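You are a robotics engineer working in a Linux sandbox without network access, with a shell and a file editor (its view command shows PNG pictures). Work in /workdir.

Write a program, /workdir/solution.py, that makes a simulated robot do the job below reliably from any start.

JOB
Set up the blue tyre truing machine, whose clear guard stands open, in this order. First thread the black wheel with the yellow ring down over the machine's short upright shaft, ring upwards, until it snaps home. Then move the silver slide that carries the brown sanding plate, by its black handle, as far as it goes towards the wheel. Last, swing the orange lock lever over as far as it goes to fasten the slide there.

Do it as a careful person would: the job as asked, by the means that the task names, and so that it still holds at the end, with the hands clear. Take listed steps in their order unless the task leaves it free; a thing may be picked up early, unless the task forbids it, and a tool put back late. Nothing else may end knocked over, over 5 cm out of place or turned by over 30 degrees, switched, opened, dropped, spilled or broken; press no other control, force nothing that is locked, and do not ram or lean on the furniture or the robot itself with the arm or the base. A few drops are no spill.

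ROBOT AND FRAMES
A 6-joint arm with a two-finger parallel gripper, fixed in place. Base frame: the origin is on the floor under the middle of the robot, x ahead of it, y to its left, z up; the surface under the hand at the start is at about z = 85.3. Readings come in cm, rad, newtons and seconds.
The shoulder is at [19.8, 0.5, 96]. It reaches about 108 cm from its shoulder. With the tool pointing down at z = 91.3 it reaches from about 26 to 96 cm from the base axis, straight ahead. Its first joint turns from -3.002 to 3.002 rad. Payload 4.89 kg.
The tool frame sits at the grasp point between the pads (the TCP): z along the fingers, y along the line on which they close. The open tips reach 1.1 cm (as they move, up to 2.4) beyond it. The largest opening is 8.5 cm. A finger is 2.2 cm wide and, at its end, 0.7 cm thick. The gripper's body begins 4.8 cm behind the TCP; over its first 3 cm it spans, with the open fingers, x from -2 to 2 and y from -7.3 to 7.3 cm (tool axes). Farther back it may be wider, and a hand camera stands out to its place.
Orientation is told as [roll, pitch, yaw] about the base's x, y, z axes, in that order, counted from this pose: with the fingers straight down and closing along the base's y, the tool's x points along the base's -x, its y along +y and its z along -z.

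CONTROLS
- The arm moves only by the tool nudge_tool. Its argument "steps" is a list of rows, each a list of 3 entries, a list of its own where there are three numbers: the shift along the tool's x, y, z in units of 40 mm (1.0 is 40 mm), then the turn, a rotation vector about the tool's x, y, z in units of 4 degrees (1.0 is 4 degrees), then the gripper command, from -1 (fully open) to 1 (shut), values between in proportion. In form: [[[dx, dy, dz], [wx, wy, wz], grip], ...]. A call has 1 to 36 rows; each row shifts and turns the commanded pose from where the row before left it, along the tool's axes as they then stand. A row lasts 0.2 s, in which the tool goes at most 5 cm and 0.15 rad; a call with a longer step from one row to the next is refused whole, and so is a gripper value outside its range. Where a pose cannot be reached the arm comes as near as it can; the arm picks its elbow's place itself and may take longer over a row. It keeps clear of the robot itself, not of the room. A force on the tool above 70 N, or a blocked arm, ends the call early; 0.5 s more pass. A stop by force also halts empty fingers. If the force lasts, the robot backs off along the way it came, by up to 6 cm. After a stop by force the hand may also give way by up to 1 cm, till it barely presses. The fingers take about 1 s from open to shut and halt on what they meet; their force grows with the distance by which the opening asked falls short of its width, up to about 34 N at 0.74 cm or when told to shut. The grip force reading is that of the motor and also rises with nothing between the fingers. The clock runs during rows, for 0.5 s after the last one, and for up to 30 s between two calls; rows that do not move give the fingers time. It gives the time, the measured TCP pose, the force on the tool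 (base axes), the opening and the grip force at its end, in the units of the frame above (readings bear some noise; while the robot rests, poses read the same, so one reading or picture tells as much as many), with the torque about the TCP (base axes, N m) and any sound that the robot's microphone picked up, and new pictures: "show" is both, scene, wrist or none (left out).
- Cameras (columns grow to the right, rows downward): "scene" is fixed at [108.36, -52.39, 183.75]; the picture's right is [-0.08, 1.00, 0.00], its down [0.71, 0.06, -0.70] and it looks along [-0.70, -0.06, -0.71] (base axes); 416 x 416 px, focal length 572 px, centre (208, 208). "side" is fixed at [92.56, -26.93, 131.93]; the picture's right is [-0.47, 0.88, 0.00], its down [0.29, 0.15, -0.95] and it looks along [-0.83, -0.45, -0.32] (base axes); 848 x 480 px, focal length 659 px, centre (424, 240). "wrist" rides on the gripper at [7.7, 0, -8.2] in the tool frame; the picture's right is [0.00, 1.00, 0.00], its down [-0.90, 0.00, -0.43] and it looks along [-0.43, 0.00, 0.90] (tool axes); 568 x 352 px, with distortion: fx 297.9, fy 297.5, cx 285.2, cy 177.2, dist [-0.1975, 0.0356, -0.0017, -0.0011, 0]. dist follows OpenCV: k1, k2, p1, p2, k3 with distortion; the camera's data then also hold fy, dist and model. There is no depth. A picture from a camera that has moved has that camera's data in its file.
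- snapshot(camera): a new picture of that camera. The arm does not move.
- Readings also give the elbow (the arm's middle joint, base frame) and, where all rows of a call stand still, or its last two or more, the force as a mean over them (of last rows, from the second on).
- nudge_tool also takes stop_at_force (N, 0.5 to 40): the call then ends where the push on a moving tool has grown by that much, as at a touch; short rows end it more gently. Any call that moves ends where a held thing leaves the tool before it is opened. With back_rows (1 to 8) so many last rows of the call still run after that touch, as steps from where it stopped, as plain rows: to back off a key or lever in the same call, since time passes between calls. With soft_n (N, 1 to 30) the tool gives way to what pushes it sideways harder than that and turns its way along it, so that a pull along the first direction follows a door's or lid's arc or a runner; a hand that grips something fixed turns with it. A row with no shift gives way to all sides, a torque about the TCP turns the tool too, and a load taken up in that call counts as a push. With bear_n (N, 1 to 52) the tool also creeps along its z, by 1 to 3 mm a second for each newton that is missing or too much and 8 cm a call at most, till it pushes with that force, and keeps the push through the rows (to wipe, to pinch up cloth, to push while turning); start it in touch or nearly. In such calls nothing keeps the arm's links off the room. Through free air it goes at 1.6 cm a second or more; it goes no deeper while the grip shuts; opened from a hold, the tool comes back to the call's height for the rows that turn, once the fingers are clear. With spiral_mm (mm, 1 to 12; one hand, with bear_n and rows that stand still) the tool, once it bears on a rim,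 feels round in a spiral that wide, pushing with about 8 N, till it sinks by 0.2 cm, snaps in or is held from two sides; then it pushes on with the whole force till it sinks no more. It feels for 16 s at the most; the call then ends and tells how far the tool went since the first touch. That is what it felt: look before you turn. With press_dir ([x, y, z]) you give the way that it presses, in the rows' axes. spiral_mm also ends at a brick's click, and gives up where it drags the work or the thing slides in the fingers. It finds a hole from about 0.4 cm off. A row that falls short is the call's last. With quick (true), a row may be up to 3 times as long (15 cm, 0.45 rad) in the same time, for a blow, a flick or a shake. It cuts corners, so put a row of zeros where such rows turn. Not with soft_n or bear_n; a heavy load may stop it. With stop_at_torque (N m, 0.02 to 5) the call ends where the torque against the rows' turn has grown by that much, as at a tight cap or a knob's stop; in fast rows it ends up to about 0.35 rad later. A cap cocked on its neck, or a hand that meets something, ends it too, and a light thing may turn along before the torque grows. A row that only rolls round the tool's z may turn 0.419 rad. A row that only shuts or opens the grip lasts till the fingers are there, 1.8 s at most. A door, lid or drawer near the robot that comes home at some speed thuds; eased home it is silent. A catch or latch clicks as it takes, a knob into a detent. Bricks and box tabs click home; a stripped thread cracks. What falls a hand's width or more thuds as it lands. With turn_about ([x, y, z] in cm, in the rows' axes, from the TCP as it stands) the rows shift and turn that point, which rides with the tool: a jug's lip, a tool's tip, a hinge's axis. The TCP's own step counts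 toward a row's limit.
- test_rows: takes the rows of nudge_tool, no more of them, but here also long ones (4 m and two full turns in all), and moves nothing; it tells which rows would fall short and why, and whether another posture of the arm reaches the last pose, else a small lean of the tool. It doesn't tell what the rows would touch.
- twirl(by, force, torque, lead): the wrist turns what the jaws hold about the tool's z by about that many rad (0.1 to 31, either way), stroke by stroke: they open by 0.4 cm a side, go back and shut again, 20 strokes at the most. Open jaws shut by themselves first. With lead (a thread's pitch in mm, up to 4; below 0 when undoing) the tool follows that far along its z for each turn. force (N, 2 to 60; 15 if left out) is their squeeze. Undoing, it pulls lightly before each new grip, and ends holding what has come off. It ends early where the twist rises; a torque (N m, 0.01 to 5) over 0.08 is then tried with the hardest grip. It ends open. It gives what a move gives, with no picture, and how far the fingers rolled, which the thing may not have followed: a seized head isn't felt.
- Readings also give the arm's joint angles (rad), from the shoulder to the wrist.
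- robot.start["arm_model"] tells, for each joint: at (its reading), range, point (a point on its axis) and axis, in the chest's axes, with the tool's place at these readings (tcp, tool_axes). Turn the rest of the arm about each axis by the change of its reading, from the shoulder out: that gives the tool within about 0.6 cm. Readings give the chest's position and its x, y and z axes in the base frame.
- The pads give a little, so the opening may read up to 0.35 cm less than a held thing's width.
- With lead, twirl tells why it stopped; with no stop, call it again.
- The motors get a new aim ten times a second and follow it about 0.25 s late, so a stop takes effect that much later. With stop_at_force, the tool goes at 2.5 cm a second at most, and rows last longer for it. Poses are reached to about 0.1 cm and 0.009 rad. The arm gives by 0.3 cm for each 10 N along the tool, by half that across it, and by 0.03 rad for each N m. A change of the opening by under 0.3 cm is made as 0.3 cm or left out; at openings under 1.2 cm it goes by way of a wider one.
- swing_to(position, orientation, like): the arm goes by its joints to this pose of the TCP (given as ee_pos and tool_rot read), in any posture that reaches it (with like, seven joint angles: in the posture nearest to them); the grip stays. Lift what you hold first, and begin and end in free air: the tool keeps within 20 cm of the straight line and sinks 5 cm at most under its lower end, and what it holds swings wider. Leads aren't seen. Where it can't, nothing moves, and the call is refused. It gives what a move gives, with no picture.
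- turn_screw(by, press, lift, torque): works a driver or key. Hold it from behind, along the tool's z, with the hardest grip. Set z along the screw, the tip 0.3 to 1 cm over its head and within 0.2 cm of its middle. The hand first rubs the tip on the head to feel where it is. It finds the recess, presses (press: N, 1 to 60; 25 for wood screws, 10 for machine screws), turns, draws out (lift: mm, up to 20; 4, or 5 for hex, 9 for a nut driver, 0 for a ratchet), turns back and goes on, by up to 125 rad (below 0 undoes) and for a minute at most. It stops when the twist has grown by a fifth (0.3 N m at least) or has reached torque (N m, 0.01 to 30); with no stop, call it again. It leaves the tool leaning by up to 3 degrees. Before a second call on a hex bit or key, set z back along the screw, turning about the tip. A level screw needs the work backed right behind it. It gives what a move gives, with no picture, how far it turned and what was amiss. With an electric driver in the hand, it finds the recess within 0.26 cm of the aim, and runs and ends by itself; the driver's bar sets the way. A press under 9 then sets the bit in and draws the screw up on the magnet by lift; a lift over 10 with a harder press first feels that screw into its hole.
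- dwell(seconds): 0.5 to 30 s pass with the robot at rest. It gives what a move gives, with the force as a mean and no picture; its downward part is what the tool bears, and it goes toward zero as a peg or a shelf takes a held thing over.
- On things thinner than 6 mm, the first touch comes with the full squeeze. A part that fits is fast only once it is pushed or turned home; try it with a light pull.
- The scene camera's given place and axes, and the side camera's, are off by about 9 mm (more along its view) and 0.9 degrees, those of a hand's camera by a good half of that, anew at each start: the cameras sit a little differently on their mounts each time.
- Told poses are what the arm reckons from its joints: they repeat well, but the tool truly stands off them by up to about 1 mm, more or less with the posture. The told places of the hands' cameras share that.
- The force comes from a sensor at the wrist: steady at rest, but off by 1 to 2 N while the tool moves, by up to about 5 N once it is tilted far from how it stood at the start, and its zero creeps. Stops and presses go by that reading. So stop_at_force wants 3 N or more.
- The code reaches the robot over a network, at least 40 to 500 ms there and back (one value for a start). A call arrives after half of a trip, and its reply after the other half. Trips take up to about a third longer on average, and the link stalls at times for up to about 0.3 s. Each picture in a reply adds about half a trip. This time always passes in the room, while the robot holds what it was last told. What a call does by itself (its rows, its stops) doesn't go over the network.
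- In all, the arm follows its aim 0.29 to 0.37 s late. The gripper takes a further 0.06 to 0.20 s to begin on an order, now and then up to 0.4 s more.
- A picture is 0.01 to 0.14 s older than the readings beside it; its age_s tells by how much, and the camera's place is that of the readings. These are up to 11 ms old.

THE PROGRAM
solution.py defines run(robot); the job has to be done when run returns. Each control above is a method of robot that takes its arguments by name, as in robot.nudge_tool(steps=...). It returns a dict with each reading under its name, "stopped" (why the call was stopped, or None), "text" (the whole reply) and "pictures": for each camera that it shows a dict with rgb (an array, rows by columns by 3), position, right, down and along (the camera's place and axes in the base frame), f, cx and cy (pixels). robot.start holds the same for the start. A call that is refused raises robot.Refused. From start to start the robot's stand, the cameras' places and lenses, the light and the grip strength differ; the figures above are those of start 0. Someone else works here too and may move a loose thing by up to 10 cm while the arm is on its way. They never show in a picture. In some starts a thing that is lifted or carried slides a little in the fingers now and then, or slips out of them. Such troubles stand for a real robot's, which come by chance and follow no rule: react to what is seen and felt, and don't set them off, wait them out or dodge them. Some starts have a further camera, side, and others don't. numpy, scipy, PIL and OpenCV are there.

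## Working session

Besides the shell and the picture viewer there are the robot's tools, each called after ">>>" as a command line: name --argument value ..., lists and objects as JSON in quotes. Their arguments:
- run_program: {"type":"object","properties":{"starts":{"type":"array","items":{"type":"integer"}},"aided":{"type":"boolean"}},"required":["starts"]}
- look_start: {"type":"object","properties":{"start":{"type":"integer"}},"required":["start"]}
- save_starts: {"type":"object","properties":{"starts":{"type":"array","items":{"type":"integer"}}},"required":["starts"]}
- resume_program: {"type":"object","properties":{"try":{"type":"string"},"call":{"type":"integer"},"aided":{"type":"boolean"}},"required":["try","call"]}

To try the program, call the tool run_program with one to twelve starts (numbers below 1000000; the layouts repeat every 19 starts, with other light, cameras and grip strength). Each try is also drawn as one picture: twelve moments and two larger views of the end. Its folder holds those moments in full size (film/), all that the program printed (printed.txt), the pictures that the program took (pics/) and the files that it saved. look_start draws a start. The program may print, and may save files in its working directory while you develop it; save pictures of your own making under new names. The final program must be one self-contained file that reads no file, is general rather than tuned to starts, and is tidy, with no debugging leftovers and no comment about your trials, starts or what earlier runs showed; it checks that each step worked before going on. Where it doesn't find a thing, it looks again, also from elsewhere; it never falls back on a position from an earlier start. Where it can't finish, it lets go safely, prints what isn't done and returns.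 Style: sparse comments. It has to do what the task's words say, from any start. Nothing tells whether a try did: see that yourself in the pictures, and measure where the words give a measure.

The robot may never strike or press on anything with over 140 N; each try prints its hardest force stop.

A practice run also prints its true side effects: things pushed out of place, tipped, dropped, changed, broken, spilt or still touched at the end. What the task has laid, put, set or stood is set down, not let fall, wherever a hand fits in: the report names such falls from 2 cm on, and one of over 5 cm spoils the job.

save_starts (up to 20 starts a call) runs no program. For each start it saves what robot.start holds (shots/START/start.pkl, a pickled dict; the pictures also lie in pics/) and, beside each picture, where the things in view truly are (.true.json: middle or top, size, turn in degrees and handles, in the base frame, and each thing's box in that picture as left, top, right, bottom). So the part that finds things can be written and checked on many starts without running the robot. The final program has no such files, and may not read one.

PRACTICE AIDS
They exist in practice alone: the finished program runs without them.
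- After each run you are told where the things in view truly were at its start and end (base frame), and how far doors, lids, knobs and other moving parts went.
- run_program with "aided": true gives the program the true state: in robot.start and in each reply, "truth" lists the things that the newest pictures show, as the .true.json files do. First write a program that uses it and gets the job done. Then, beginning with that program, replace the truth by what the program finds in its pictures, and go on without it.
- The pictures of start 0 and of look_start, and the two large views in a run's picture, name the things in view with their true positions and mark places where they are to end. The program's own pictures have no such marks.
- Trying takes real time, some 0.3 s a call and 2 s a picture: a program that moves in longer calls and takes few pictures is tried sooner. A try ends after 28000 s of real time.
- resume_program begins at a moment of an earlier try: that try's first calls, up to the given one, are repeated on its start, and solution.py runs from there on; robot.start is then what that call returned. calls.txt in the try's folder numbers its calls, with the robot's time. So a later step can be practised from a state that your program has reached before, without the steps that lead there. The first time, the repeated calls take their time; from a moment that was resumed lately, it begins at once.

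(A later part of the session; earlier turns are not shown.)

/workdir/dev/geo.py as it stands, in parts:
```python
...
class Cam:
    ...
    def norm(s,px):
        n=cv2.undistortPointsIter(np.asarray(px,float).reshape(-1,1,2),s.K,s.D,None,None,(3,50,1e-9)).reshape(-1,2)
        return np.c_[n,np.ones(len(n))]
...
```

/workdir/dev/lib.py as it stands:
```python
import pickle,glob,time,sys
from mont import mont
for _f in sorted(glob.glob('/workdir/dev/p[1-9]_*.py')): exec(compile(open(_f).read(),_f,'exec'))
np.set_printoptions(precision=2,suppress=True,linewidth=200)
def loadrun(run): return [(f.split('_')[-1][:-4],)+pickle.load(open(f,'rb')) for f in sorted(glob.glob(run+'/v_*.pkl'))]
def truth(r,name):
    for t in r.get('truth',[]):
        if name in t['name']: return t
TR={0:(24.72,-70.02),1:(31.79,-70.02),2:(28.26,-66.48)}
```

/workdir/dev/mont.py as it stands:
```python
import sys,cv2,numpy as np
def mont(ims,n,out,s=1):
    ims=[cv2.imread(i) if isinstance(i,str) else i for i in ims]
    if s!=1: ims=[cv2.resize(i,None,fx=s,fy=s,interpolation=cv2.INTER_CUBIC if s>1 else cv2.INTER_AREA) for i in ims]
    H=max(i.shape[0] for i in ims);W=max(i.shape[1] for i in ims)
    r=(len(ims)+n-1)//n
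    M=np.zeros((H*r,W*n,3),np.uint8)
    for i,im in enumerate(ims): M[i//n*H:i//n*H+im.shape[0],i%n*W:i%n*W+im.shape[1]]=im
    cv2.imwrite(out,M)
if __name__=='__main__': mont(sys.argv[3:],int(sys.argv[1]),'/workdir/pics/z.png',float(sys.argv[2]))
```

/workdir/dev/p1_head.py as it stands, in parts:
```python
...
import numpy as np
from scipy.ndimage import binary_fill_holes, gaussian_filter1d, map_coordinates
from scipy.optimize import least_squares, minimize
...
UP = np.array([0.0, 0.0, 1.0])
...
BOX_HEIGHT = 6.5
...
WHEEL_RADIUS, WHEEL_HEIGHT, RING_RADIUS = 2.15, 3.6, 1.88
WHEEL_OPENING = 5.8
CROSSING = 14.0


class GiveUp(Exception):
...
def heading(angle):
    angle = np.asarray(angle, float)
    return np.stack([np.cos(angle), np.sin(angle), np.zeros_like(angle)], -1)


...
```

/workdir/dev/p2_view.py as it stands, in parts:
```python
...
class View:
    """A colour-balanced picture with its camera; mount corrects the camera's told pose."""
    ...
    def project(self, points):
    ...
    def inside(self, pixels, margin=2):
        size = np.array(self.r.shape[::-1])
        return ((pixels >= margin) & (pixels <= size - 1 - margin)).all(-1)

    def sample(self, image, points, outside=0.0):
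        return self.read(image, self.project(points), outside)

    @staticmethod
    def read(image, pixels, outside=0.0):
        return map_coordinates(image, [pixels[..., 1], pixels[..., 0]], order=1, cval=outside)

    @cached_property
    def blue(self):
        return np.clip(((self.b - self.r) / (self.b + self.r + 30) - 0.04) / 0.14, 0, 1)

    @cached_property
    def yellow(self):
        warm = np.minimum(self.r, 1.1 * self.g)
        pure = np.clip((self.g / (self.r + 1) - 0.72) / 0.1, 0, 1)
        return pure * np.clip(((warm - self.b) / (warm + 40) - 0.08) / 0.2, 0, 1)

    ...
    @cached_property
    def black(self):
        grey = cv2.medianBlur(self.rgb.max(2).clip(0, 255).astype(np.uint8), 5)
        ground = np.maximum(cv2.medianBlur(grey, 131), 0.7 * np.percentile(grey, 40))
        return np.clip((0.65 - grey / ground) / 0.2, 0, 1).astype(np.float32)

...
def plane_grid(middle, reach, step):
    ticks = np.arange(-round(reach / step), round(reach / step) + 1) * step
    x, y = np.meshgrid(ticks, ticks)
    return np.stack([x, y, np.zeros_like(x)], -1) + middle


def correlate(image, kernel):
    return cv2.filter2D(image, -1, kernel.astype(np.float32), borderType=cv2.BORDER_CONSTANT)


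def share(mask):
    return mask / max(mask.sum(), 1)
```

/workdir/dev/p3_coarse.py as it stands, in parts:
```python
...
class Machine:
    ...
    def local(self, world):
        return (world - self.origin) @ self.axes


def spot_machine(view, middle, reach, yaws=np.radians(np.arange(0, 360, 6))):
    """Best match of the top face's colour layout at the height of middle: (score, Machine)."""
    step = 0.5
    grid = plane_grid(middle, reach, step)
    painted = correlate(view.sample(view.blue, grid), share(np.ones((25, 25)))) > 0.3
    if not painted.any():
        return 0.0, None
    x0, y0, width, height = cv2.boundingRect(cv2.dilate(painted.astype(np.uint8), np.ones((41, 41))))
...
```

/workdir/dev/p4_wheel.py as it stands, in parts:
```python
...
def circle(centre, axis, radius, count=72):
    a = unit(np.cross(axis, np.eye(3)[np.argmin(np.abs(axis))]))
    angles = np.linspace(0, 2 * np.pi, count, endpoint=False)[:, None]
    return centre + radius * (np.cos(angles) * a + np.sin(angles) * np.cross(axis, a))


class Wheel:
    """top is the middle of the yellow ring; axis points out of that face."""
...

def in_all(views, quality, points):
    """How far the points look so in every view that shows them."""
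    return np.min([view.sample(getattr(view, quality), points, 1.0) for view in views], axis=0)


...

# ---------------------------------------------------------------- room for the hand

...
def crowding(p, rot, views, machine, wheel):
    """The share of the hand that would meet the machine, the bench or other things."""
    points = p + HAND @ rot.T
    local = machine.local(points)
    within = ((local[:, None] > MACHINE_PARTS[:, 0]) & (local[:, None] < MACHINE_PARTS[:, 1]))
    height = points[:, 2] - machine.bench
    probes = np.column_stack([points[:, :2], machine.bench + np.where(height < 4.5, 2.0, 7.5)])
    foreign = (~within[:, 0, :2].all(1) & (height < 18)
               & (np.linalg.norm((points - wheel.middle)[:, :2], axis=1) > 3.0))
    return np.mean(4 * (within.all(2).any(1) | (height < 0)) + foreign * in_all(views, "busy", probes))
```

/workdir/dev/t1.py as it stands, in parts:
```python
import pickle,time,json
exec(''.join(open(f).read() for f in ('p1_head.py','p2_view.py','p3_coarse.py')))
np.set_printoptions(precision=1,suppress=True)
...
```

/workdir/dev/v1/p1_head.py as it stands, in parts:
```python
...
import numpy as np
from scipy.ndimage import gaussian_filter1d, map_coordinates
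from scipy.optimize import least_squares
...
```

>>> run_program --starts '[2,3,4,5,6,7]' --aided true

```text
start 2: the program ran to its end; ended at 190 s after 107 calls; force stops 0; side effects: none; picture: runs/020_start2/film.png
truly, at the start (base frame, cm): truer arbor middle [30.1, -71.1, 93.8], turned to 0.0 degrees (shut 0.0, open 360.0); truer feed slide middle [24.2, -65.2, 93.8], slid to 0.0 (shut 0.0, open 2.6); truer feed lock lever middle [24.9, -62.2, 94.2], turned to 0.0 degrees (shut 0.0, open 70.0); tyre warmer lid middle [19.0, -41.8, 93.4], turned to -0.0 degrees (shut 0.0, open 105.0); warmer heat dial middle [22.9, -32.0, 92.5], turned to 0.0 degrees (shut 0.0, open 140.0); tyre warmer middle [21.2, -39.6, 88.9], turned 135.0 degrees; sprung abrasive plate middle [26.7, -67.7, 95.8], slid to -0.0 (shut 0.0, open 0.3); tyre warmer plug middle [-6.1, -62.7, 94.2], turned 135.0 degrees; tyre warmer cord middle [2.7, -54.7, 86.1]; tyre truer plug middle [5.2, -74.0, 94.2], turned 135.0 degrees; tyre truer middle [28.3, -66.5, 90.9], turned 135.0 degrees; truer guard middle [22.5, -78.2, 96.5], turned to 105.0 degrees (shut 0.0, open 105.0); truer power switch middle [38.2, -67.9, 92.4], slid to 0.0 (shut 0.0, open 1.0)
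truly, at the end (base frame, cm): truer arbor middle [30.1, -71.1, 93.8], turned to 0.6 degrees (shut 0.0, open 360.0); truer feed slide middle [26.0, -67.1, 93.8], slid to 2.59 (shut 0.0, open 2.6); truer feed lock lever middle [26.4, -62.5, 94.2], turned to 70.0 degrees (shut 0.0, open 70.0); sprung abrasive plate middle [28.5, -69.5, 95.8], slid to 0.06 (shut 0.0, open 0.3); yellow-ringed rear wheel middle [30.1, -71.1, 95.7], turned 179.0 degrees; truer guard middle [22.5, -78.2, 96.5], turned to 105.0 degrees (shut 0.0, open 105.0); tyre truer middle [28.3, -66.5, 90.9], turned 135.0 degrees; truer power switch middle [38.2, -67.9, 92.4], slid to 0.0 (shut 0.0, open 1.0); tyre truer plug middle [5.2, -74.0, 94.2], turned 135.0 degrees; tyre truer cord middle [10.8, -71.1, 86.7]; tyre warmer lid middle [19.0, -41.8, 93.4], turned to -0.0 degrees (shut 0.0, open 105.0); tyre warmer plug middle [-6.1, -62.7, 94.2], turned 135.0 degrees; tyre warmer cord middle [2.7, -54.7, 86.1]; tyre warmer middle [21.2, -39.6, 88.9], turned 135.0 degrees; hex driver middle [46.0, -48.2, 93.8], turned 135.0 degrees; blue-ringed rear wheel middle [49.5, -64.3, 87.1], turned -175.0 degrees
truly, parts that move: truer arbor turns from 0 (shut) to 360 (open) degrees: 0 at the start, -0.1 to 0.6 on the way, 0.6 at the end; truer feed slide slides from 0 (shut) to 26 (open) mm: 0 at the start, 0 to 26 on the way, 25.9 at the end; truer feed lock lever turns from 0 (shut) to 70 (open) degrees: 0 at the start, 0 to 70 on the way, 70 at the end; tyre warmer lid turns from 0 (shut) to 105 (open) degrees: -0 at the start, -0 to -0 on the way, -0 at the end; warmer heat dial turns from 0 (shut) to 140 (open) degrees: 0 at the start, 0 to 0 on the way, 0 at the end; sprung abrasive plate slides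 from 0 (shut) to 3 (open) mm: -0 at the start, -0 to 0.7 on the way, 0.6 at the end; truer guard turns from 0 (shut) to 105 (open) degrees: 105 at the start, 105 to 105 on the way, 105 at the end; truer power switch slides from 0 (shut) to 10 (open) mm: 0 at the start, 0 to 0 on the way, 0 at the end
{'drops': [-5], 'start': 2}
saw ([20.0, 17.0, -4.6], 1, 146) true [([20.0, 17.0, -4.5], 0)]
saw ([19.9, 17.1, -4.6], 2, 142) true [([19.9, 17.1, -4.5], 0)]
Done: the wheel is home, the slide is at its stop and the lever is locked.

start 3: the program ran to its end; ended at 188 s after 109 calls; force stops 0; side effects: none; picture: runs/020_start3/film.png
truly, at the start (base frame, cm): truer arbor middle [26.5, -74.6, 93.8], turned to 0.0 degrees (shut 0.0, open 360.0); truer feed slide middle [20.7, -68.8, 93.8], slid to 0.0 (shut 0.0, open 2.6); truer feed lock lever middle [21.3, -65.7, 94.2], turned to 0.0 degrees (shut 0.0, open 70.0); warmer heat dial middle [19.4, -35.5, 92.5], turned to 0.0 degrees (shut 0.0, open 140.0); tyre warmer lid middle [15.5, -45.3, 93.4], turned to -0.0 degrees (shut 0.0, open 105.0); tyre warmer middle [17.7, -43.1, 88.9], turned 135.0 degrees; hex driver middle [42.5, -51.7, 93.8], turned 135.0 degrees; sponge middle [42.4, -42.4, 86.9]; microfibre cloth middle [34.7, -23.7, 85.3], its own corners [[49.0, -22.6, 85.3], [34.0, -9.7, 85.3], [21.1, -24.7, 85.6], [36.0, -37.5, 85.3]], 100% lying open; sprung abrasive plate middle [23.1, -71.2, 95.8], slid to -0.0 (shut 0.0, open 0.3); hex driver middle [45.0, -54.2, 93.8], turned 135.0 degrees; tyre truer middle [24.7, -70.0, 90.9], turned 135.0 degrees; hex driver middle [47.6, -56.8, 93.8], turned 135.0 degrees; driver stand middle [46.3, -55.5, 87.6], turned 135.0 degrees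; tyre warmer cord middle [-0.8, -58.3, 86.1]; truer power switch middle [34.6, -71.4, 92.4], slid to 0.0 (shut 0.0, open 1.0)
truly, at the end (base frame, cm): truer arbor middle [26.5, -74.6, 93.8], turned to -0.8 degrees (shut 0.0, open 360.0); truer feed slide middle [22.5, -70.6, 93.8], slid to 2.59 (shut 0.0, open 2.6); truer feed lock lever middle [22.8, -66.0, 94.2], turned to 70.0 degrees (shut 0.0, open 70.0); sprung abrasive plate middle [24.9, -73.0, 95.8], slid to 0.06 (shut 0.0, open 0.3); yellow-ringed rear wheel middle [26.5, -74.6, 95.7], turned 107.0 degrees; truer guard middle [19.0, -81.7, 96.5], turned to 105.0 degrees (shut 0.0, open 105.0); tyre truer middle [24.8, -70.0, 90.9], turned 135.0 degrees; truer power switch middle [34.7, -71.4, 92.4], slid to 0.0 (shut 0.0, open 1.0); tyre truer plug middle [1.7, -77.5, 94.2], turned 135.0 degrees; tyre truer cord middle [7.3, -74.7, 86.7]; tyre warmer lid middle [15.5, -45.3, 93.4], turned to -0.0 degrees (shut 0.0, open 105.0); tyre warmer plug middle [-9.6, -66.2, 94.2], turned 135.0 degrees; tyre warmer cord middle [-0.8, -58.3, 86.1]; hex driver middle [42.5, -51.7, 93.8], turned 135.0 degrees; tyre warmer middle [17.7, -43.1, 88.9], turned 135.0 degrees; blue-ringed rear wheel middle [46.0, -67.9, 87.1], turned -175.0 degrees
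truly, parts that move: truer arbor turns from 0 (shut) to 360 (open) degrees: 0 at the start, -0.8 to 0 on the way, -0.8 at the end; truer feed slide slides from 0 (shut) to 26 (open) mm: 0 at the start, 0 to 26 on the way, 25.9 at the end; truer feed lock lever turns from 0 (shut) to 70 (open) degrees: 0 at the start, 0 to 70 on the way, 70 at the end; warmer heat dial turns from 0 (shut) to 140 (open) degrees: 0 at the start, 0 to 0 on the way, 0 at the end; tyre warmer lid turns from 0 (shut) to 105 (open) degrees: -0 at the start, -0 to -0 on the way, -0 at the end; sprung abrasive plate slides from 0 (shut) to 3 (open) mm: -0 at the start, -0 to 0.7 on the way, 0.6 at the end; truer power switch slides from 0 (shut) to 10 (open) mm: 0 at the start, 0 to 0 on the way, 0 at the end; truer guard turns from 0 (shut) to 105 (open) degrees: 105 at the start, 105 to 105 on the way, 105 at the end
{'drops': [0.1], 'start': 3}
saw ([20.1, 17.0, -4.7], 0, -121) true [([20.0, 17.0, -4.6], 0)]
#35 None ['heard: thud']
saw ([18.4, 14.9, -4.7], 2, 142) true [([18.3, 15.0, -4.6], 0)]
Done: the wheel is home, the slide is at its stop and the lever is locked.

start 4: the program ran to its end; ended at 185 s after 108 calls; force stops 0; side effects: none; picture: runs/020_start4/film.png
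truly, at the start (base frame, cm): truer arbor middle [33.6, -74.6, 93.8], turned to 0.0 degrees (shut 0.0, open 360.0); truer feed slide middle [27.7, -68.8, 93.8], slid to 0.0 (shut 0.0, open 2.6); truer feed lock lever middle [28.4, -65.7, 94.2], turned to 0.0 degrees (shut 0.0, open 70.0); warmer heat dial middle [26.4, -35.5, 92.5], turned to 0.0 degrees (shut 0.0, open 140.0); tyre warmer lid middle [22.6, -45.3, 93.4], turned to -0.0 degrees (shut 0.0, open 105.0); tyre warmer middle [24.7, -43.1, 88.9], turned 135.0 degrees; microfibre cloth middle [41.7, -23.7, 85.3], its own corners [[56.1, -22.6, 85.3], [41.1, -9.7, 85.3], [28.1, -24.7, 85.6], [43.1, -37.5, 85.3]], 100% lying open; sponge middle [49.5, -42.4, 86.9]; hex driver middle [49.6, -51.7, 93.8], turned 135.0 degrees; sprung abrasive plate middle [30.2, -71.2, 95.8], slid to -0.0 (shut 0.0, open 0.3); tyre warmer cord middle [6.3, -58.3, 86.1]; hex driver middle [52.1, -54.2, 93.8], turned 135.0 degrees; tyre truer middle [31.8, -70.0, 90.9], turned 135.0 degrees; tyre warmer plug middle [-2.6, -66.2, 94.2], turned 135.0 degrees
truly, at the end (base frame, cm): truer arbor middle [33.6, -74.6, 93.8], turned to 0.7 degrees (shut 0.0, open 360.0); truer feed slide middle [29.6, -70.6, 93.8], slid to 2.59 (shut 0.0, open 2.6); truer feed lock lever middle [29.9, -66.0, 94.2], turned to 70.0 degrees (shut 0.0, open 70.0); sprung abrasive plate middle [32.0, -73.0, 95.8], slid to 0.07 (shut 0.0, open 0.3); yellow-ringed rear wheel middle [33.6, -74.6, 95.7], turned 177.0 degrees; truer guard middle [26.0, -81.7, 96.5], turned to 105.0 degrees (shut 0.0, open 105.0); tyre truer middle [31.8, -70.0, 90.9], turned 135.0 degrees; truer power switch middle [41.7, -71.4, 92.4], slid to 0.0 (shut 0.0, open 1.0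); tyre truer plug middle [8.8, -77.5, 94.2], turned 135.0 degrees; tyre truer cord middle [14.3, -74.7, 86.7]; tyre warmer lid middle [22.6, -45.3, 93.4], turned to -0.0 degrees (shut 0.0, open 105.0); tyre warmer plug middle [-2.6, -66.2, 94.2], turned 135.0 degrees; tyre warmer cord middle [6.3, -58.3, 86.1]; hex driver middle [49.6, -51.7, 93.8], turned 135.0 degrees; tyre warmer middle [24.7, -43.1, 88.9], turned 135.0 degrees; blue-ringed rear wheel middle [53.0, -67.9, 87.1], turned -175.0 degrees
truly, parts that move: truer arbor turns from 0 (shut) to 360 (open) degrees: 0 at the start, 0 to 0.7 on the way, 0.7 at the end; truer feed slide slides from 0 (shut) to 26 (open) mm: 0 at the start, 0 to 26 on the way, 25.9 at the end; truer feed lock lever turns from 0 (shut) to 70 (open) degrees: 0 at the start, 0 to 70 on the way, 70 at the end; warmer heat dial turns from 0 (shut) to 140 (open) degrees: 0 at the start, 0 to 0 on the way, 0 at the end; tyre warmer lid turns from 0 (shut) to 105 (open) degrees: -0 at the start, -0 to -0 on the way, -0 at the end; sprung abrasive plate slides from 0 (shut) to 3 (open) mm: -0 at the start, -0 to 0.7 on the way, 0.7 at the end; truer guard turns from 0 (shut) to 105 (open) degrees: 105 at the start, 105 to 105 on the way, 105 at the end; truer power switch slides from 0 (shut) to 10 (open) mm: 0 at the start, 0 to 0 on the way, 0 at the end
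{'drops': [0.4], 'start': 4}
saw ([20.0, 17.1, -4.7], 3, 141) true [([19.8, 17.1, -4.6], 0)]
#32 None ['out of reach, approached as far as the arm can: row 3 (row 3: joint 3 at its end (1 is at the shoulder); short by 2.4 cm and 0.0 rad)']
#34 None ['heard: thud']
saw ([14.7, 10.8, -4.7], 1, -176) true [([14.7, 10.7, -4.6], 0)]
Done: the wheel is home, the slide is at its stop and the lever is locked.

start 5: the program ran to its end; ended at 710 s after 305 calls; force stops 0; side effects: rear wheel tipped; truer feed was not taken as far as it goes; truer lock was not taken as far as it goes; picture: runs/020_start5/film.png
truly, at the start (base frame, cm): truer arbor middle [30.1, -71.1, 93.8], turned to 0.0 degrees (shut 0.0, open 360.0); truer feed slide middle [24.2, -65.2, 93.8], slid to 0.0 (shut 0.0, open 2.6); truer feed lock lever middle [24.9, -62.2, 94.2], turned to 0.0 degrees (shut 0.0, open 70.0); tyre warmer plug middle [-6.1, -62.7, 94.2], turned 135.0 degrees; tyre truer plug middle [5.2, -74.0, 94.2], turned 135.0 degrees; tyre warmer cord middle [2.7, -54.7, 86.1]; tyre warmer lid middle [19.0, -41.8, 93.4], turned to -0.0 degrees (shut 0.0, open 105.0); tyre truer cord middle [10.8, -71.1, 86.7]; sprung abrasive plate middle [26.7, -67.7, 95.8], slid to -0.0 (shut 0.0, open 0.3); truer guard middle [22.5, -78.2, 96.5], turned to 105.0 degrees (shut 0.0, open 105.0); tyre warmer middle [21.2, -39.6, 88.9], turned 135.0 degrees; warmer heat dial middle [22.9, -32.0, 92.5], turned to 0.0 degrees (shut 0.0, open 140.0); tyre truer middle [28.3, -66.5, 90.9], turned 135.0 degrees
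truly, at the end (base frame, cm): truer arbor middle [30.1, -71.1, 93.8], turned to 0.0 degrees (shut 0.0, open 360.0); truer feed slide middle [24.2, -65.2, 93.8], slid to 0.0 (shut 0.0, open 2.6); truer feed lock lever middle [24.9, -62.2, 94.2], turned to 0.0 degrees (shut 0.0, open 70.0); lamp head middle [68.9, -101.5, 122.9], turned to -0.0 degrees (shut 0.0, open 70.0); wide rear wheel middle [67.4, -85.9, 88.5], turned 170.0 degrees; wide rear wheel middle [67.9, -90.9, 88.5], turned 147.0 degrees; steering knuckle middle [77.2, -85.3, 90.0], turned to 0.0 degrees (shut -8.0, open 95.0); treaded touring wheel middle [48.5, -83.1, 89.8], turned -162.0 degrees; stub axle middle [77.8, -83.6, 90.0], turned to 0.0 degrees (shut 0.0, open 360.0); treaded touring wheel middle [50.1, -90.2, 89.8], turned 158.0 degrees; arched wishbone middle [60.7, -83.5, 85.6], turned 135.0 degrees; triangular wishbone middle [61.7, -77.5, 85.6], turned 135.0 degrees; tie rod middle [81.2, -86.1, 91.4], turned to -0.0 degrees (shut -15.0, open 15.0); roll damper middle [55.5, -87.0, 86.1], turned 138.0 degrees; servo arm middle [82.5, -87.2, 91.1], turned to 0.0 degrees (shut -8.0, open 8.0); tyre caddy middle [49.3, -86.6, 87.7], turned 102.0 degrees
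truly, parts that move: truer arbor turns from 0 (shut) to 360 (open) degrees: 0 at the start, 0 to 0 on the way, 0 at the end; truer feed slide slides from 0 (shut) to 26 (open) mm: 0 at the start, 0 to 0 on the way, 0 at the end; truer feed lock lever turns from 0 (shut) to 70 (open) degrees: 0 at the start, 0 to 0 on the way, 0 at the end; tyre warmer lid turns from 0 (shut) to 105 (open) degrees: -0 at the start, -0 to -0 on the way, -0 at the end; sprung abrasive plate slides from 0 (shut) to 3 (open) mm: -0 at the start, -0 to -0 on the way, -0 at the end; truer guard turns from 0 (shut) to 105 (open) degrees: 105 at the start, 105 to 105 on the way, 105 at the end; warmer heat dial turns from 0 (shut) to 140 (open) degrees: 0 at the start, 0 to 0 on the way, 0 at the end; truer power switch slides from 0 (shut) to 10 (open) mm: 0 at the start, 0 to 0 on the way, 0 at the end
 -4.1], 90)]
saw ([33.8, -6.9, -4.3], 90, -155) true [([12.8, 6.4, -4.1], 90)]
saw ([29.9, 5.7, 2.2], 90, 92) true [([12.8, 6.4, -4.1], 90)]
saw ([12.6, 6.4, -4.3], 90, -45) true [([12.8, 6.4, -4.1], 90)]
saw None true [([12.8, 6.4, -4.1], 90)]
saw ([-19.0, 8.0, 2.2], 90, 135) true [([12.8, 6.4, -4.1], 90)]
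saw ([-39.6, 12.1, -4.3], 90, 148) true []
#117 None ["out of reach, approached as far as the arm can: row 6 (row 6: the arm would meet the robot's body; short by 2.9 cm and 0.017 rad)"]
#119 None ["out of reach, approached as far as the arm can: row 1 (row 1: the arm would meet the robot's body; short by 0.8 cm and 0.122 rad)"]
saw ([-16.1, 30.1, 2.2], 90, 4) true []
saw ([2.4, 18.8, 2.2], 90, 72) true []
saw ([-19.6, 7.8, 2.2], 90, 136) true [([12.8, 6.4, -4.1], 90)]
saw ([-39.6, 11.8, -4.3], 90, -34) true []
saw ([20.0, 11.9, 2.2], 90, 14) true []
saw ([12.7, 6.5, -4.3], 90, -45) true [([12.8, 6.4, -4.1], 90)]
saw ([38.2, 11.9, 1.8], 180, -180) true [([12.8, 6.4, -4.1], 90)]
saw ([43.7, 28.2, 2.2], 90, -26) true [([12.8, 6.4, -4.1], 90)]
saw ([42.4, 13.2, -4.3], 90, 93) true []
saw ([41.4, -4.4, -4.3], 90, 15) true []
saw ([12.7, 6.5, -4.3], 90, -45) true [([12.8, 6.4, -4.1], 90)]
saw ([-4.9, 7.4, -4.3], 90, 119) true [([12.8, 6.4, -4.1], 90)]
saw ([6.1, 16.3, 1.8], 0, 0) true [([12.8, 6.4, -4.1], 90)]
saw ([35.7, 10.1, 2.2], 90, 98) true [([12.8, 6.4, -4.1], 90)]
saw ([41.3, -4.3, -4.3], 90, 17) true [([12.8, 6.4, -4.1], 90)]
saw ([12.5, -4.7, 2.2], 90, 39) true [([12.8, 6.4, -4.1], 90)]
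saw ([30.1, 5.7, 2.2], 90, 94) true [([12.8, 6.4, -4.1], 90)]
saw ([12.6, 6.4, -4.3], 90, -44) true [([12.8, 6.4, -4.1], 90)]
saw ([37.9, 12.0, 1.8], 180, -180) true [([12.8, 6.4, -4.1], 90)]
saw ([12.6, 7.0, -4.3], 90, -46) true [([12.8, 6.4, -4.1], 90)]
saw ([3.5, -13.5, -4.3], 90, 148) true [([12.8, 6.4, -4.1], 90)]
saw ([-11.9, -28.8, -4.3], 90, 41) true [([12.8, 6.4, -4.1], 90)]
saw ([-1.3, 25.2, -4.7], 0, 0) true []
saw ([12.7, 7.4, -4.3], 90, -39) true [([12.8, 6.4, -4.1], 90)]
saw ([3.6, -13.5, -4.3], 90, 145) true [([12.8, 6.4, -4.1], 90)]
saw ([20.0, 11.8, 2.2], 90, 15) true []
saw ([12.8, 6.5, -4.3], 90, -44) true [([12.8, 6.4, -4.1], 90)]
saw None true [([12.8, 6.4, -4.1], 90)]
saw ([62.1, 9.9, -4.3], 90, 170) true [([12.8, 6.4, -4.1], 90)]
saw ([86.8, 0.9, 2.2], 90, -50) true []
saw ([83.3, 0.8, 2.2], 90, 126) true []
Not done: thread the wheel onto the shaft; move the slide up to the wheel; swing the lock lever over (the fallen wheel cannot be taken).

start 6: the program ran to its end; ended at 207 s after 109 calls; force stops 0; side effects: none; picture: runs/020_start6/film.png
truly, at the start (base frame, cm): truer arbor middle [26.5, -74.6, 93.8], turned to 0.0 degrees (shut 0.0, open 360.0); truer feed slide middle [20.7, -68.8, 93.8], slid to 0.0 (shut 0.0, open 2.6); truer feed lock lever middle [21.3, -65.7, 94.2], turned to 0.0 degrees (shut 0.0, open 70.0); tyre warmer lid middle [15.5, -45.3, 93.4], turned to -0.0 degrees (shut 0.0, open 105.0); warmer heat dial middle [19.4, -35.5, 92.5], turned to 0.0 degrees (shut 0.0, open 140.0); tyre warmer middle [17.7, -43.1, 88.9], turned 135.0 degrees; sprung abrasive plate middle [23.1, -71.2, 95.8], slid to -0.0 (shut 0.0, open 0.3); tyre warmer cord middle [-0.8, -58.3, 86.1]; tyre warmer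 plug middle [-9.6, -66.2, 94.2], turned 135.0 degrees; tyre truer plug middle [1.7, -77.5, 94.2], turned 135.0 degrees; tyre truer middle [24.7, -70.0, 90.9], turned 135.0 degrees; hex driver middle [42.5, -51.7, 93.8], turned 135.0 degrees; truer guard middle [19.0, -81.7, 96.5], turned to 105.0 degrees (shut 0.0, open 105.0)
truly, at the end (base frame, cm): truer arbor middle [26.5, -74.6, 93.8], turned to -0.6 degrees (shut 0.0, open 360.0); truer feed slide middle [22.5, -70.6, 93.8], slid to 2.59 (shut 0.0, open 2.6); truer feed lock lever middle [22.8, -66.0, 94.2], turned to 70.0 degrees (shut 0.0, open 70.0); sprung abrasive plate middle [24.9, -73.0, 95.8], slid to 0.07 (shut 0.0, open 0.3); yellow-ringed rear wheel middle [26.5, -74.6, 95.7], turned 169.0 degrees; truer guard middle [19.0, -81.7, 96.5], turned to 105.0 degrees (shut 0.0, open 105.0); tyre truer middle [24.8, -70.0, 90.9], turned 135.0 degrees; truer power switch middle [34.7, -71.4, 92.4], slid to 0.0 (shut 0.0, open 1.0); tyre truer plug middle [1.7, -77.5, 94.2], turned 135.0 degrees; tyre truer cord middle [7.3, -74.7, 86.7]; tyre warmer lid middle [15.5, -45.3, 93.4], turned to -0.0 degrees (shut 0.0, open 105.0); tyre warmer plug middle [-9.6, -66.2, 94.2], turned 135.0 degrees; tyre warmer cord middle [-0.8, -58.3, 86.1]; tyre warmer middle [17.7, -43.1, 88.9], turned 135.0 degrees; hex driver middle [42.5, -51.7, 93.8], turned 135.0 degrees; blue-ringed rear wheel middle [46.0, -67.9, 87.1], turned -175.0 degrees
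truly, parts that move: truer arbor turns from 0 (shut) to 360 (open) degrees: 0 at the start, -0.6 to 0.1 on the way, -0.6 at the end; truer feed slide slides from 0 (shut) to 26 (open) mm: 0 at the start, 0 to 26 on the way, 25.9 at the end; truer feed lock lever turns from 0 (shut) to 70 (open) degrees: 0 at the start, 0 to 70 on the way, 70 at the end; tyre warmer lid turns from 0 (shut) to 105 (open) degrees: -0 at the start, -0 to -0 on the way, -0 at the end; warmer heat dial turns from 0 (shut) to 140 (open) degrees: 0 at the start, 0 to 0 on the way, 0 at the end; sprung abrasive plate slides from 0 (shut) to 3 (open) mm: -0 at the start, -0 to 0.7 on the way, 0.7 at the end; truer guard turns from 0 (shut) to 105 (open) degrees: 105 at the start, 105 to 105 on the way, 105 at the end; truer power switch slides from 0 (shut) to 10 (open) mm: 0 at the start, 0 to 0 on the way, 0 at the end
{'drops': [0.85], 'start': 6}
saw ([20.1, 17.0, -4.6], 0, 79) true [([20.0, 17.0, -4.5], 0)]
saw ([7.9, 2.0, 1.8], 1, -37) true [([7.9, 1.9, 1.9], 0)]
Done: the wheel is home, the slide is at its stop and the lever is locked.

start 7: the program ran to its end; ended at 164 s after 95 calls; force stops 0; side effects: none; picture: runs/020_start7/film.png
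truly, at the start (base frame, cm): truer arbor middle [33.6, -74.6, 93.8], turned to 0.0 degrees (shut 0.0, open 360.0); truer feed slide middle [27.7, -68.8, 93.8], slid to 0.0 (shut 0.0, open 2.6); truer feed lock lever middle [28.4, -65.7, 94.2], turned to 0.0 degrees (shut 0.0, open 70.0); tyre warmer lid middle [22.6, -45.3, 93.4], turned to -0.0 degrees (shut 0.0, open 105.0); warmer heat dial middle [26.4, -35.5, 92.5], turned to 0.0 degrees (shut 0.0, open 140.0); tyre warmer middle [24.7, -43.1, 88.9], turned 135.0 degrees; tyre warmer cord middle [6.3, -58.3, 86.1]; tyre warmer plug middle [-2.6, -66.2, 94.2], turned 135.0 degrees; sprung abrasive plate middle [30.2, -71.2, 95.8], slid to -0.0 (shut 0.0, open 0.3); tyre truer plug middle [8.8, -77.5, 94.2], turned 135.0 degrees; tyre truer middle [31.8, -70.0, 90.9], turned 135.0 degrees; tyre truer cord middle [14.3, -74.7, 86.7]; truer guard middle [26.0, -81.7, 96.5], turned to 105.0 degrees (shut 0.0, open 105.0); truer power switch middle [41.7, -71.4, 92.4], slid to 0.0 (shut 0.0, open 1.0); hex driver middle [49.6, -51.7, 93.8], turned 135.0 degrees; sponge middle [49.5, -42.4, 86.9]
truly, at the end (base frame, cm): truer arbor middle [33.6, -74.6, 93.8], turned to 1.0 degrees (shut 0.0, open 360.0); truer feed slide middle [29.6, -70.6, 93.8], slid to 2.6 (shut 0.0, open 2.6); truer feed lock lever middle [29.9, -66.0, 94.2], turned to 70.0 degrees (shut 0.0, open 70.0); sprung abrasive plate middle [32.0, -73.0, 95.8], slid to 0.06 (shut 0.0, open 0.3); yellow-ringed rear wheel middle [33.6, -74.6, 95.7], turned 104.0 degrees; truer guard middle [26.0, -81.7, 96.5], turned to 105.0 degrees (shut 0.0, open 105.0); tyre truer middle [31.8, -70.0, 90.9], turned 135.0 degrees; truer power switch middle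 [41.7, -71.4, 92.4], slid to 0.0 (shut 0.0, open 1.0); tyre truer plug middle [8.8, -77.5, 94.2], turned 135.0 degrees; tyre truer cord middle [14.3, -74.7, 86.7]; tyre warmer lid middle [22.6, -45.3, 93.4], turned to -0.0 degrees (shut 0.0, open 105.0); tyre warmer plug middle [-2.6, -66.2, 94.2], turned 135.0 degrees; tyre warmer cord middle [6.3, -58.3, 86.1]; hex driver middle [49.6, -51.7, 93.8], turned 135.0 degrees; tyre warmer middle [24.7, -43.1, 88.9], turned 135.0 degrees; blue-ringed rear wheel middle [53.0, -67.9, 87.1], turned -175.0 degrees
truly, parts that move: truer arbor turns from 0 (shut) to 360 (open) degrees: 0 at the start, -0.3 to 1 on the way, 1 at the end; truer feed slide slides from 0 (shut) to 26 (open) mm: 0 at the start, 0 to 26 on the way, 26 at the end; truer feed lock lever turns from 0 (shut) to 70 (open) degrees: 0 at the start, 0 to 70 on the way, 70 at the end; tyre warmer lid turns from 0 (shut) to 105 (open) degrees: -0 at the start, -0 to -0 on the way, -0 at the end; warmer heat dial turns from 0 (shut) to 140 (open) degrees: 0 at the start, 0 to 0 on the way, 0 at the end; sprung abrasive plate slides from 0 (shut) to 3 (open) mm: -0 at the start, -0 to 0.6 on the way, 0.6 at the end; truer guard turns from 0 (shut) to 105 (open) degrees: 105 at the start, 105 to 105 on the way, 105 at the end; truer power switch slides from 0 (shut) to 10 (open) mm: 0 at the start, 0 to 0 on the way, 0 at the end
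{'drops': [1.0], 'start': 7}
saw ([20.1, 16.9, -4.6], 0, -23) true [([20.1, 17.1, -4.6], 0)]
#33 None ['out of reach, approached as far as the arm can: row 3 (row 3: joint 3 at its end (1 is at the shoulder); short by 2.4 cm and 0.0 rad)']
saw ([4.5, -2.0, 4.1], 1, -77) true [([4.5, -1.9, 4.1], 0)]
#52 stopped in row 3: the held thing left the tool; the commanded pose is now the measured one []
Done: the wheel is home, the slide is at its stop and the lever is locked.
```

```bash
cd /workdir/dev; sed -n '/> wheel_state/,/> move_slide/p' ../runs/020_start7/log.txt | cut -c1-170 | grep -v "fit_machine\|inspect" | head -30; ls ../runs/020_start5/w_* | wc -l
cat > t8.py <<'EOF'
from lib import *
def load(f):
    d=pickle.load(open(f,'rb')); d['V']=[View(r,d['mount']) for r in d['views']]; d['E']=[View(r,d['mount']) for r in d['earlier']]; d['M']=Machine(d['origin'],d['yaw']); return d
if __name__=='__main__':
    d=load('/workdir/runs/020_start5/w_01.pkl')
    ims=[v.rgb[...,::-1].clip(0,255).astype(np.uint8) for v in d['V']]+[(np.dstack([v.solid,v.black,np.maximum(v.yellow,v.black)])*255).astype(np.uint8) for v in d['V']]
    mont(ims,3,'/workdir/pics/z.png',0.9)
EOF
python3 t8.py
```

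```text
  > wheel_state ()
      #45 89.3 27  [26.98, -68.26, 102.8] F [0.29, -0.2, 0.01] w 5.8   [([33.6, -74.6, 95.8], 0)]
      #46 snapshot {'camera': 'wrist'} [([33.6, -74.6, 95.8], 0)]
    = fit_ring W(top [ 33.54 -74.85  97.39] ax [0. 0. 1.] seen 1.00)
  < wheel_state loose
  > press_rim ()
    #47 91.5 3  [26.98, -68.26, 102.79] F [0.49, -0.24, 0.07] w 2.99   [([33.6, -74.6, 95.8], 0)]
    #48 93.5 6  [33.48, -74.69, 101.91] F [0.4, -0.03, 0.03] w 2.99   [([33.6, -74.6, 95.8], 0)]
    #49 97.0 19 {'stop_at_force': 5} [33.49, -74.67, 99.97] F [-0.3, -0.1, 0.4] w 3.04 stopped in row 14: the force on the tool changed by as much as was asked; the comma
    > bear_down ( 32 10)
      #50 99.7 10 {'bear_n': 32} [33.49, -74.67, 99.83] F [0.11, 2.67, 26.52] w 3.07  ['heard: snap'] [([33.6, -74.6, 95.7], 0)]
    > release ( 3.00)
      #51 101.0 3  [33.48, -74.67, 99.83] F [0.07, 3.06, 32.35] w 3.12   [([33.6, -74.6, 95.7], 0)]
      #52 102.0 5  [33.46, -74.66, 101.52] F [-0.4, 0.7, -0.2] w 2.03 stopped in row 3: the held thing left the tool; the commanded pose is now the measured one  [([33.6,
  > wheel_state ()
      #53 103.0 1  [33.47, -74.66, 102.66] F [0.6, -0.1, -0.3] w 2.99   [([33.6, -74.6, 95.7], 0)]
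      #54 104.9 6  [27.0, -68.24, 102.66] F [0.01, 0.12, -0.49] w 2.99   [([33.6, -74.6, 95.7], 0)]
      #55 snapshot {'camera': 'wrist'} [([33.6, -74.6, 95.7], 0)]
    = fit_ring W(top [ 33.54 -74.72  97.39] ax [0. 0. 1.] seen 1.00)
  < wheel_state home
> move_slide ()
45
```

View /workdir/pics/z.png

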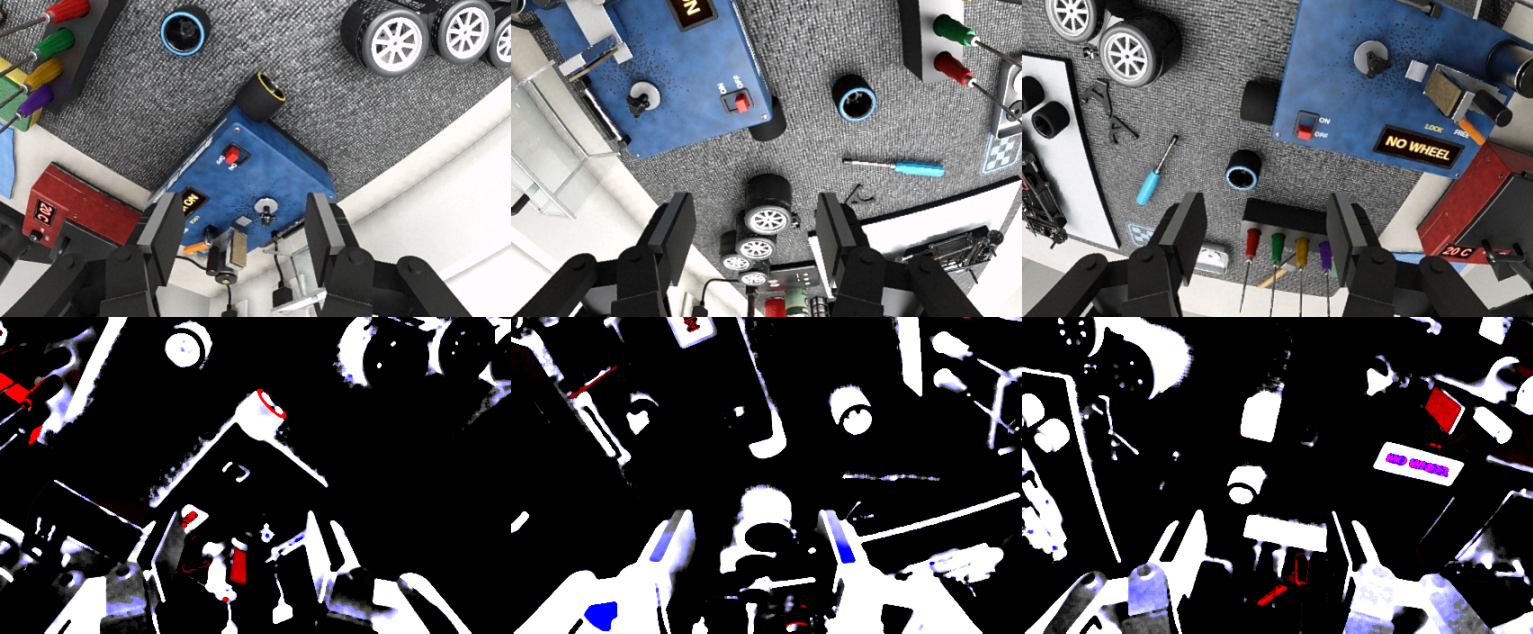

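```bash
cd /workdir/dev
python3 - <<'EOF'
def sub(f,a,b,n=1):
    s=open(f).read(); assert a in s,(f,a); open(f,'w').write(s.replace(a,b) if n==0 else s.replace(a,b,n))
s=open('p2_view.py').read()
a=s.index('    @cached_property\n    def solid'); b=s.index('    @cached_property\n    def busy')
s=s[:a]+s[b:]
s=s.replace("return np.clip((0.65 - grey / ground) / 0.2, 0, 1).astype(np.float32)","return np.maximum(np.clip((0.65 - grey / ground) / 0.2, 0, 1), self.yellow).astype(np.float32)")
s=s.replace("    def black(self):\n",'    def black(self):\n        """What could be the wheel: far darker than its surroundings, or yellow."""\n')
open('p2_view.py','w').write(s)
sub('p1_head.py','import binary_fill_holes, gaussian_filter1d','import gaussian_filter1d')
sub('p3_coarse.py','''        return (world - self.origin) @ self.axes
''','''        return (world - self.origin) @ self.axes

    def under(self, world):
        return (np.abs(self.local(world)[..., :2]) < [11.2, 8.2]).all(-1)

    def hides(self, points, eye):
        below = points[..., 2:] < self.origin[2]
        at_top = eye + (points - eye) * (eye[2] - self.origin[2]) / (eye[2] - points[..., 2:])
        return below[..., 0] & self.under(at_top)
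''')
s=open('p4_wheel.py').read()
a=s.index('def in_all'); b=s.index('# ---------------------------------------------------------------- room')
s=s[:a]+'''def in_all(views, quality, points, machine):
    """How far the points look so in every view that shows them, and how many views do."""
    looks, count = np.ones(points.shape[:-1]), 0
    for view in views:
        pixels = view.project(points)
        shown = (view.inside(pixels) & (pixels[..., 1] < FINGER_ROW * len(view.r))
                 & ~machine.hides(points, view.eye))
        looks = np.minimum(looks, np.where(shown, view.read(getattr(view, quality), pixels), 1))
        count = count + shown
    return looks, count


def spot_body(views, earlier, machine, middle, vacated):
    """Best match of a black thing of the wheel's size that was not there before: (score, top)."""
    step = 0.25
    grid = plane_grid(middle, 18, step)
    on_box = machine.under(grid)
    grid[..., 2] = machine.bench + on_box * BOX_HEIGHT + WHEEL_HEIGHT - 0.4
    radius = np.linalg.norm(plane_grid(np.zeros(3), 4, step), axis=-1)
    now, count = in_all(views, "black", grid, machine)
    now *= count >= 2
    before = in_all(earlier, "black", grid, machine)[0] * (np.linalg.norm(grid - vacated, axis=-1) > 4)
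    score = (correlate(now * (1 - before), share((radius > 1.2) & (radius < 1.9)))
             - 0.5 * correlate(now, share((radius > 3.2) & (radius < 4))))
    peak = np.unravel_index(np.argmax(score), score.shape)
    return float(score[peak]), grid[peak]


def fit_body(views, machine, top):
    """Lay the outline of a wheel that lies, or stands ring down, on the black patch under top."""
    on_box = machine.under(top)
    evidence = [view.black - 0.5 * (1 if on_box else 1 - view.blue) for view in views]

    def pose(x, lying):
        axis = heading(x[2]) if lying else -UP
        height = machine.bench + on_box * BOX_HEIGHT + (WHEEL_RADIUS if lying else WHEEL_HEIGHT / 2)
        return Wheel(np.r_[top[:2] + x[:2], height] + axis * WHEEL_HEIGHT / 2, axis)

    def misfit(x, lying):
        wheel, total = pose(x, lying), 0.0
        rims = np.vstack([circle(end, wheel.axis, WHEEL_RADIUS, 24) for end in (wheel.top, wheel.foot)])
        for view, image in zip(views, evidence):
            mask = np.zeros(image.shape, np.uint8)
            hull = cv2.convexHull(np.int32(16 * view.project(rims).clip(-1e4, 1e4)))
            total -= image[cv2.fillConvexPoly(mask, hull, 1, shift=4) > 0].sum()
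        return total

    def fit(angle, lying):
        simplex = np.array([0, 0, angle]) + 0.4 * np.eye(4, 3)
        best = minimize(misfit, simplex[3], (lying,), "Nelder-Mead",
                        options=dict(initial_simplex=simplex, maxfev=80))
        return best.fun, pose(best.x, lying)

    wheel = fit(0, False)[1]
    hub = np.vstack([circle(wheel.foot - 0.4 * UP, UP, radius) for radius in (0.6, 0.9)])
    if in_all(views, "black", hub, machine)[0].mean() < 0.5:
        return wheel
    wheel = min((fit(angle, True) for angle in np.radians(np.arange(0, 180, 30))), key=lambda f: f[0])[1]
    ends = [sum(view.sample(cv2.dilate(view.yellow, np.ones((7, 7))),
                            circle(end, wheel.axis, RING_RADIUS)).mean() for view in views)
            for end in (wheel.top, wheel.foot)]
    return wheel if ends[0] >= ends[1] else Wheel(wheel.foot, -wheel.axis)


'''+s[b:]
s=s.replace('''    foreign = (~within[:, 0, :2].all(1) & (height < 18)
               & (np.linalg.norm((points - wheel.middle)[:, :2], axis=1) > 3.0))
    return np.mean(4 * (within.all(2).any(1) | (height < 0)) + foreign * in_all(views, "busy", probes))
''','''    foreign = (~machine.under(points) & (height < 18)
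               & (np.linalg.norm((points - wheel.middle)[:, :2], axis=1) > 3.0))
    busy, count = in_all(views, "busy", probes, machine)
    return np.mean(4 * (within.all(2).any(1) | (height < 0))
                   + foreign * busy * np.where(count >= 2, 1, 0.3))
''')
open('p4_wheel.py','w').write(s)
sub('p1_head.py','CROSSING = 14.0\n','CROSSING = 14.0\nFINGER_ROW = 0.6\n')
EOF
cat > t9.py <<'EOF'
from t8 import *
S=[]
for k in range(3):
    R,mount,o,yaw=pickle.load(open(f'/workdir/runs/018_start0/s_{k}.pkl','rb'))
    S.append([View(r['pictures']['wrist'],mount) for r in R]); M=Machine(o,yaw)
home=np.array([50.9,-72.1,87.1])
for k in (1,2):
    sc,mid=spot_body(S[k],S[0],M,home,home); w=fit_body(S[k],M,mid)
    print(round(sc,2),M.local(mid),M.local(w.middle),w.axis@M.axes)
E=None
for f in sorted(glob.glob('/workdir/runs/020_start5/w_*.pkl'))[1:]:
    d=load(f); M=d['M']; E=E or d['E']
    sc,mid=spot_body(d['V'],E,M,d['place'],d['home'])
    o=f"{f[-6:-4]} at {M.local(d['place'])[:2].round()} {sc:.2f} {M.local(mid)[:2].round(1)}"
    if sc>0.4: w=fit_body(d['V'],M,mid); o+=f" -> {M.local(w.middle)} {w.axis@M.axes}"
    if sc>0.25 or np.linalg.norm(M.local(d['place'])[:2]-[12.8,6.4])<12: print(o)
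EOF
python3 t9.py
```

```text
0.99 [19.72 16.24 -3.3 ] [19.62 16.13 -4.35] [-0.01 -1.    0.  ]
0.38 [19.37 15.53 -3.3 ] [19.47 15.52 -4.7 ] [ 0.  0. -1.]
01 at [11.  7.] 0.90 [12.9  6.4] -> [12.67  6.42 -4.35] [1.   0.03 0.  ]
02 at [38. 12.] 0.43 [39.  -3.5] -> [41.36 -4.6  -4.35] [0.48 0.88 0.  ]
03 at [41. -4.] 0.27 [30.2 -2.5]
04 at [20. 16.] 0.84 [13.1  6.6] -> [12.67  6.44 -4.35] [1. 0. 0.]
05 at [13.  6.] 0.88 [12.9  6.6] -> [12.66  6.43 -4.35] [1.   0.02 0.  ]
06 at [18. -2.] 0.85 [13.1  6.1] -> [12.69  6.38 -4.35] [1.   0.03 0.  ]
08 at [17. -1.] 0.95 [12.9  6.4] -> [12.67  6.35 -4.35] [1.   0.01 0.  ]
09 at [0. 2.] 0.34 [11.7 13.3]
10 at [30.  6.] 0.28 [44.1 10.3]
11 at [13.  6.] 0.88 [12.9  6.4] -> [12.65  6.42 -4.35] [1.   0.03 0.  ]
12 at [-0. 20.] 0.28 [8.8 8.3]
15 at [-20.  14.] 0.28 [-10.8  25.7]
16 at [ 2. 19.] 0.53 [12.8  7.3] -> [12.38  6.7  -4.35] [ 0.98 -0.2   0.  ]
18 at [20. 34.] 0.31 [37.9 35.6]
19 at [20. 12.] 0.91 [12.9  6.6] -> [12.68  6.42 -4.35] [1. 0. 0.]
20 at [13.  6.] 0.89 [13.1  6.5] -> [12.65  6.42 -4.35] [1.   0.04 0.  ]
21 at [38. 14.] 0.33 [40.1 -2.6]
22 at [44. 28.] 0.33 [54.9 29.1]
23 at [42. 13.] 0.46 [44.5 -2.7] -> [43.73 -4.09 -4.35] [-1.   0.1  0. ]
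24 at [20. 16.] 0.84 [13.1  6.6] -> [12.67  6.44 -4.35] [ 1.   -0.01  0.  ]
25 at [13.  6.] 0.90 [12.9  6.3] -> [12.69  6.41 -4.35] [1.   0.02 0.  ]
27 at [18. -2.] 0.84 [13.1  6.1] -> [12.67  6.35 -4.35] [1.   0.02 0.  ]
28 at [36. 10.] 0.37 [39.9 -3.4]
30 at [0. 2.] 0.34 [11.9 13.5]
31 at [30.  6.] 0.30 [44.1 10.5]
32 at [13.  6.] 0.89 [13.   6.4] -> [12.63  6.42 -4.35] [1.   0.05 0.  ]
33 at [-0. 20.] 0.31 [8.8 8.3]
34 at [13.  7.] 0.89 [12.8  6.5] -> [12.66  6.41 -4.35] [1.   0.03 0.  ]
35 at [  4. -13.] 0.35 [-2.6  5.4]
36 at [-20.  14.] 0.28 [-10.6  25.8]
37 at [-1. 25.] 0.34 [ 3.8 10.9]
38 at [13.  7.] 0.91 [12.9  6.5] -> [12.68  6.46 -4.35] [1.   0.03 0.  ]
39 at [20. 34.] 0.33 [13.6 17.4]
40 at [20. 12.] 0.90 [12.9  6.5] -> [12.63  6.42 -4.35] [1.   0.01 0.  ]
41 at [13.  6.] 0.88 [12.9  6.3] -> [12.66  6.42 -4.35] [1.   0.02 0.  ]
42 at [38. 14.] 0.33 [44.3 -2.6]
43 at [62. 10.] 0.27 [51.1 18.4]
```

```bash
cd /workdir/dev
cat > t10.py <<'EOF'
from t8 import *
S=[]
for k in range(3):
    R,mount,o,yaw=pickle.load(open(f'/workdir/runs/018_start0/s_{k}.pkl','rb'))
    S.append([View(r['pictures']['wrist'],mount) for r in R]); M=Machine(o,yaw)
ims=[]
c=np.array([49.4,-72.95,M.bench+3.3]); g=plane_grid(c,5,0.04)
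for v in S[2]:
    ims.append(np.dstack([v.sample(x,g) for x in (v.b,v.g,v.r)]).clip(0,255).astype(np.uint8))
for v in S[2]: ims.append(np.dstack([255*v.sample(v.black,g)]*3).astype(np.uint8))
mont(ims,6,'/workdir/pics/z.png',0.8)
EOF
python3 t10.py
```

```text
(no output)
```

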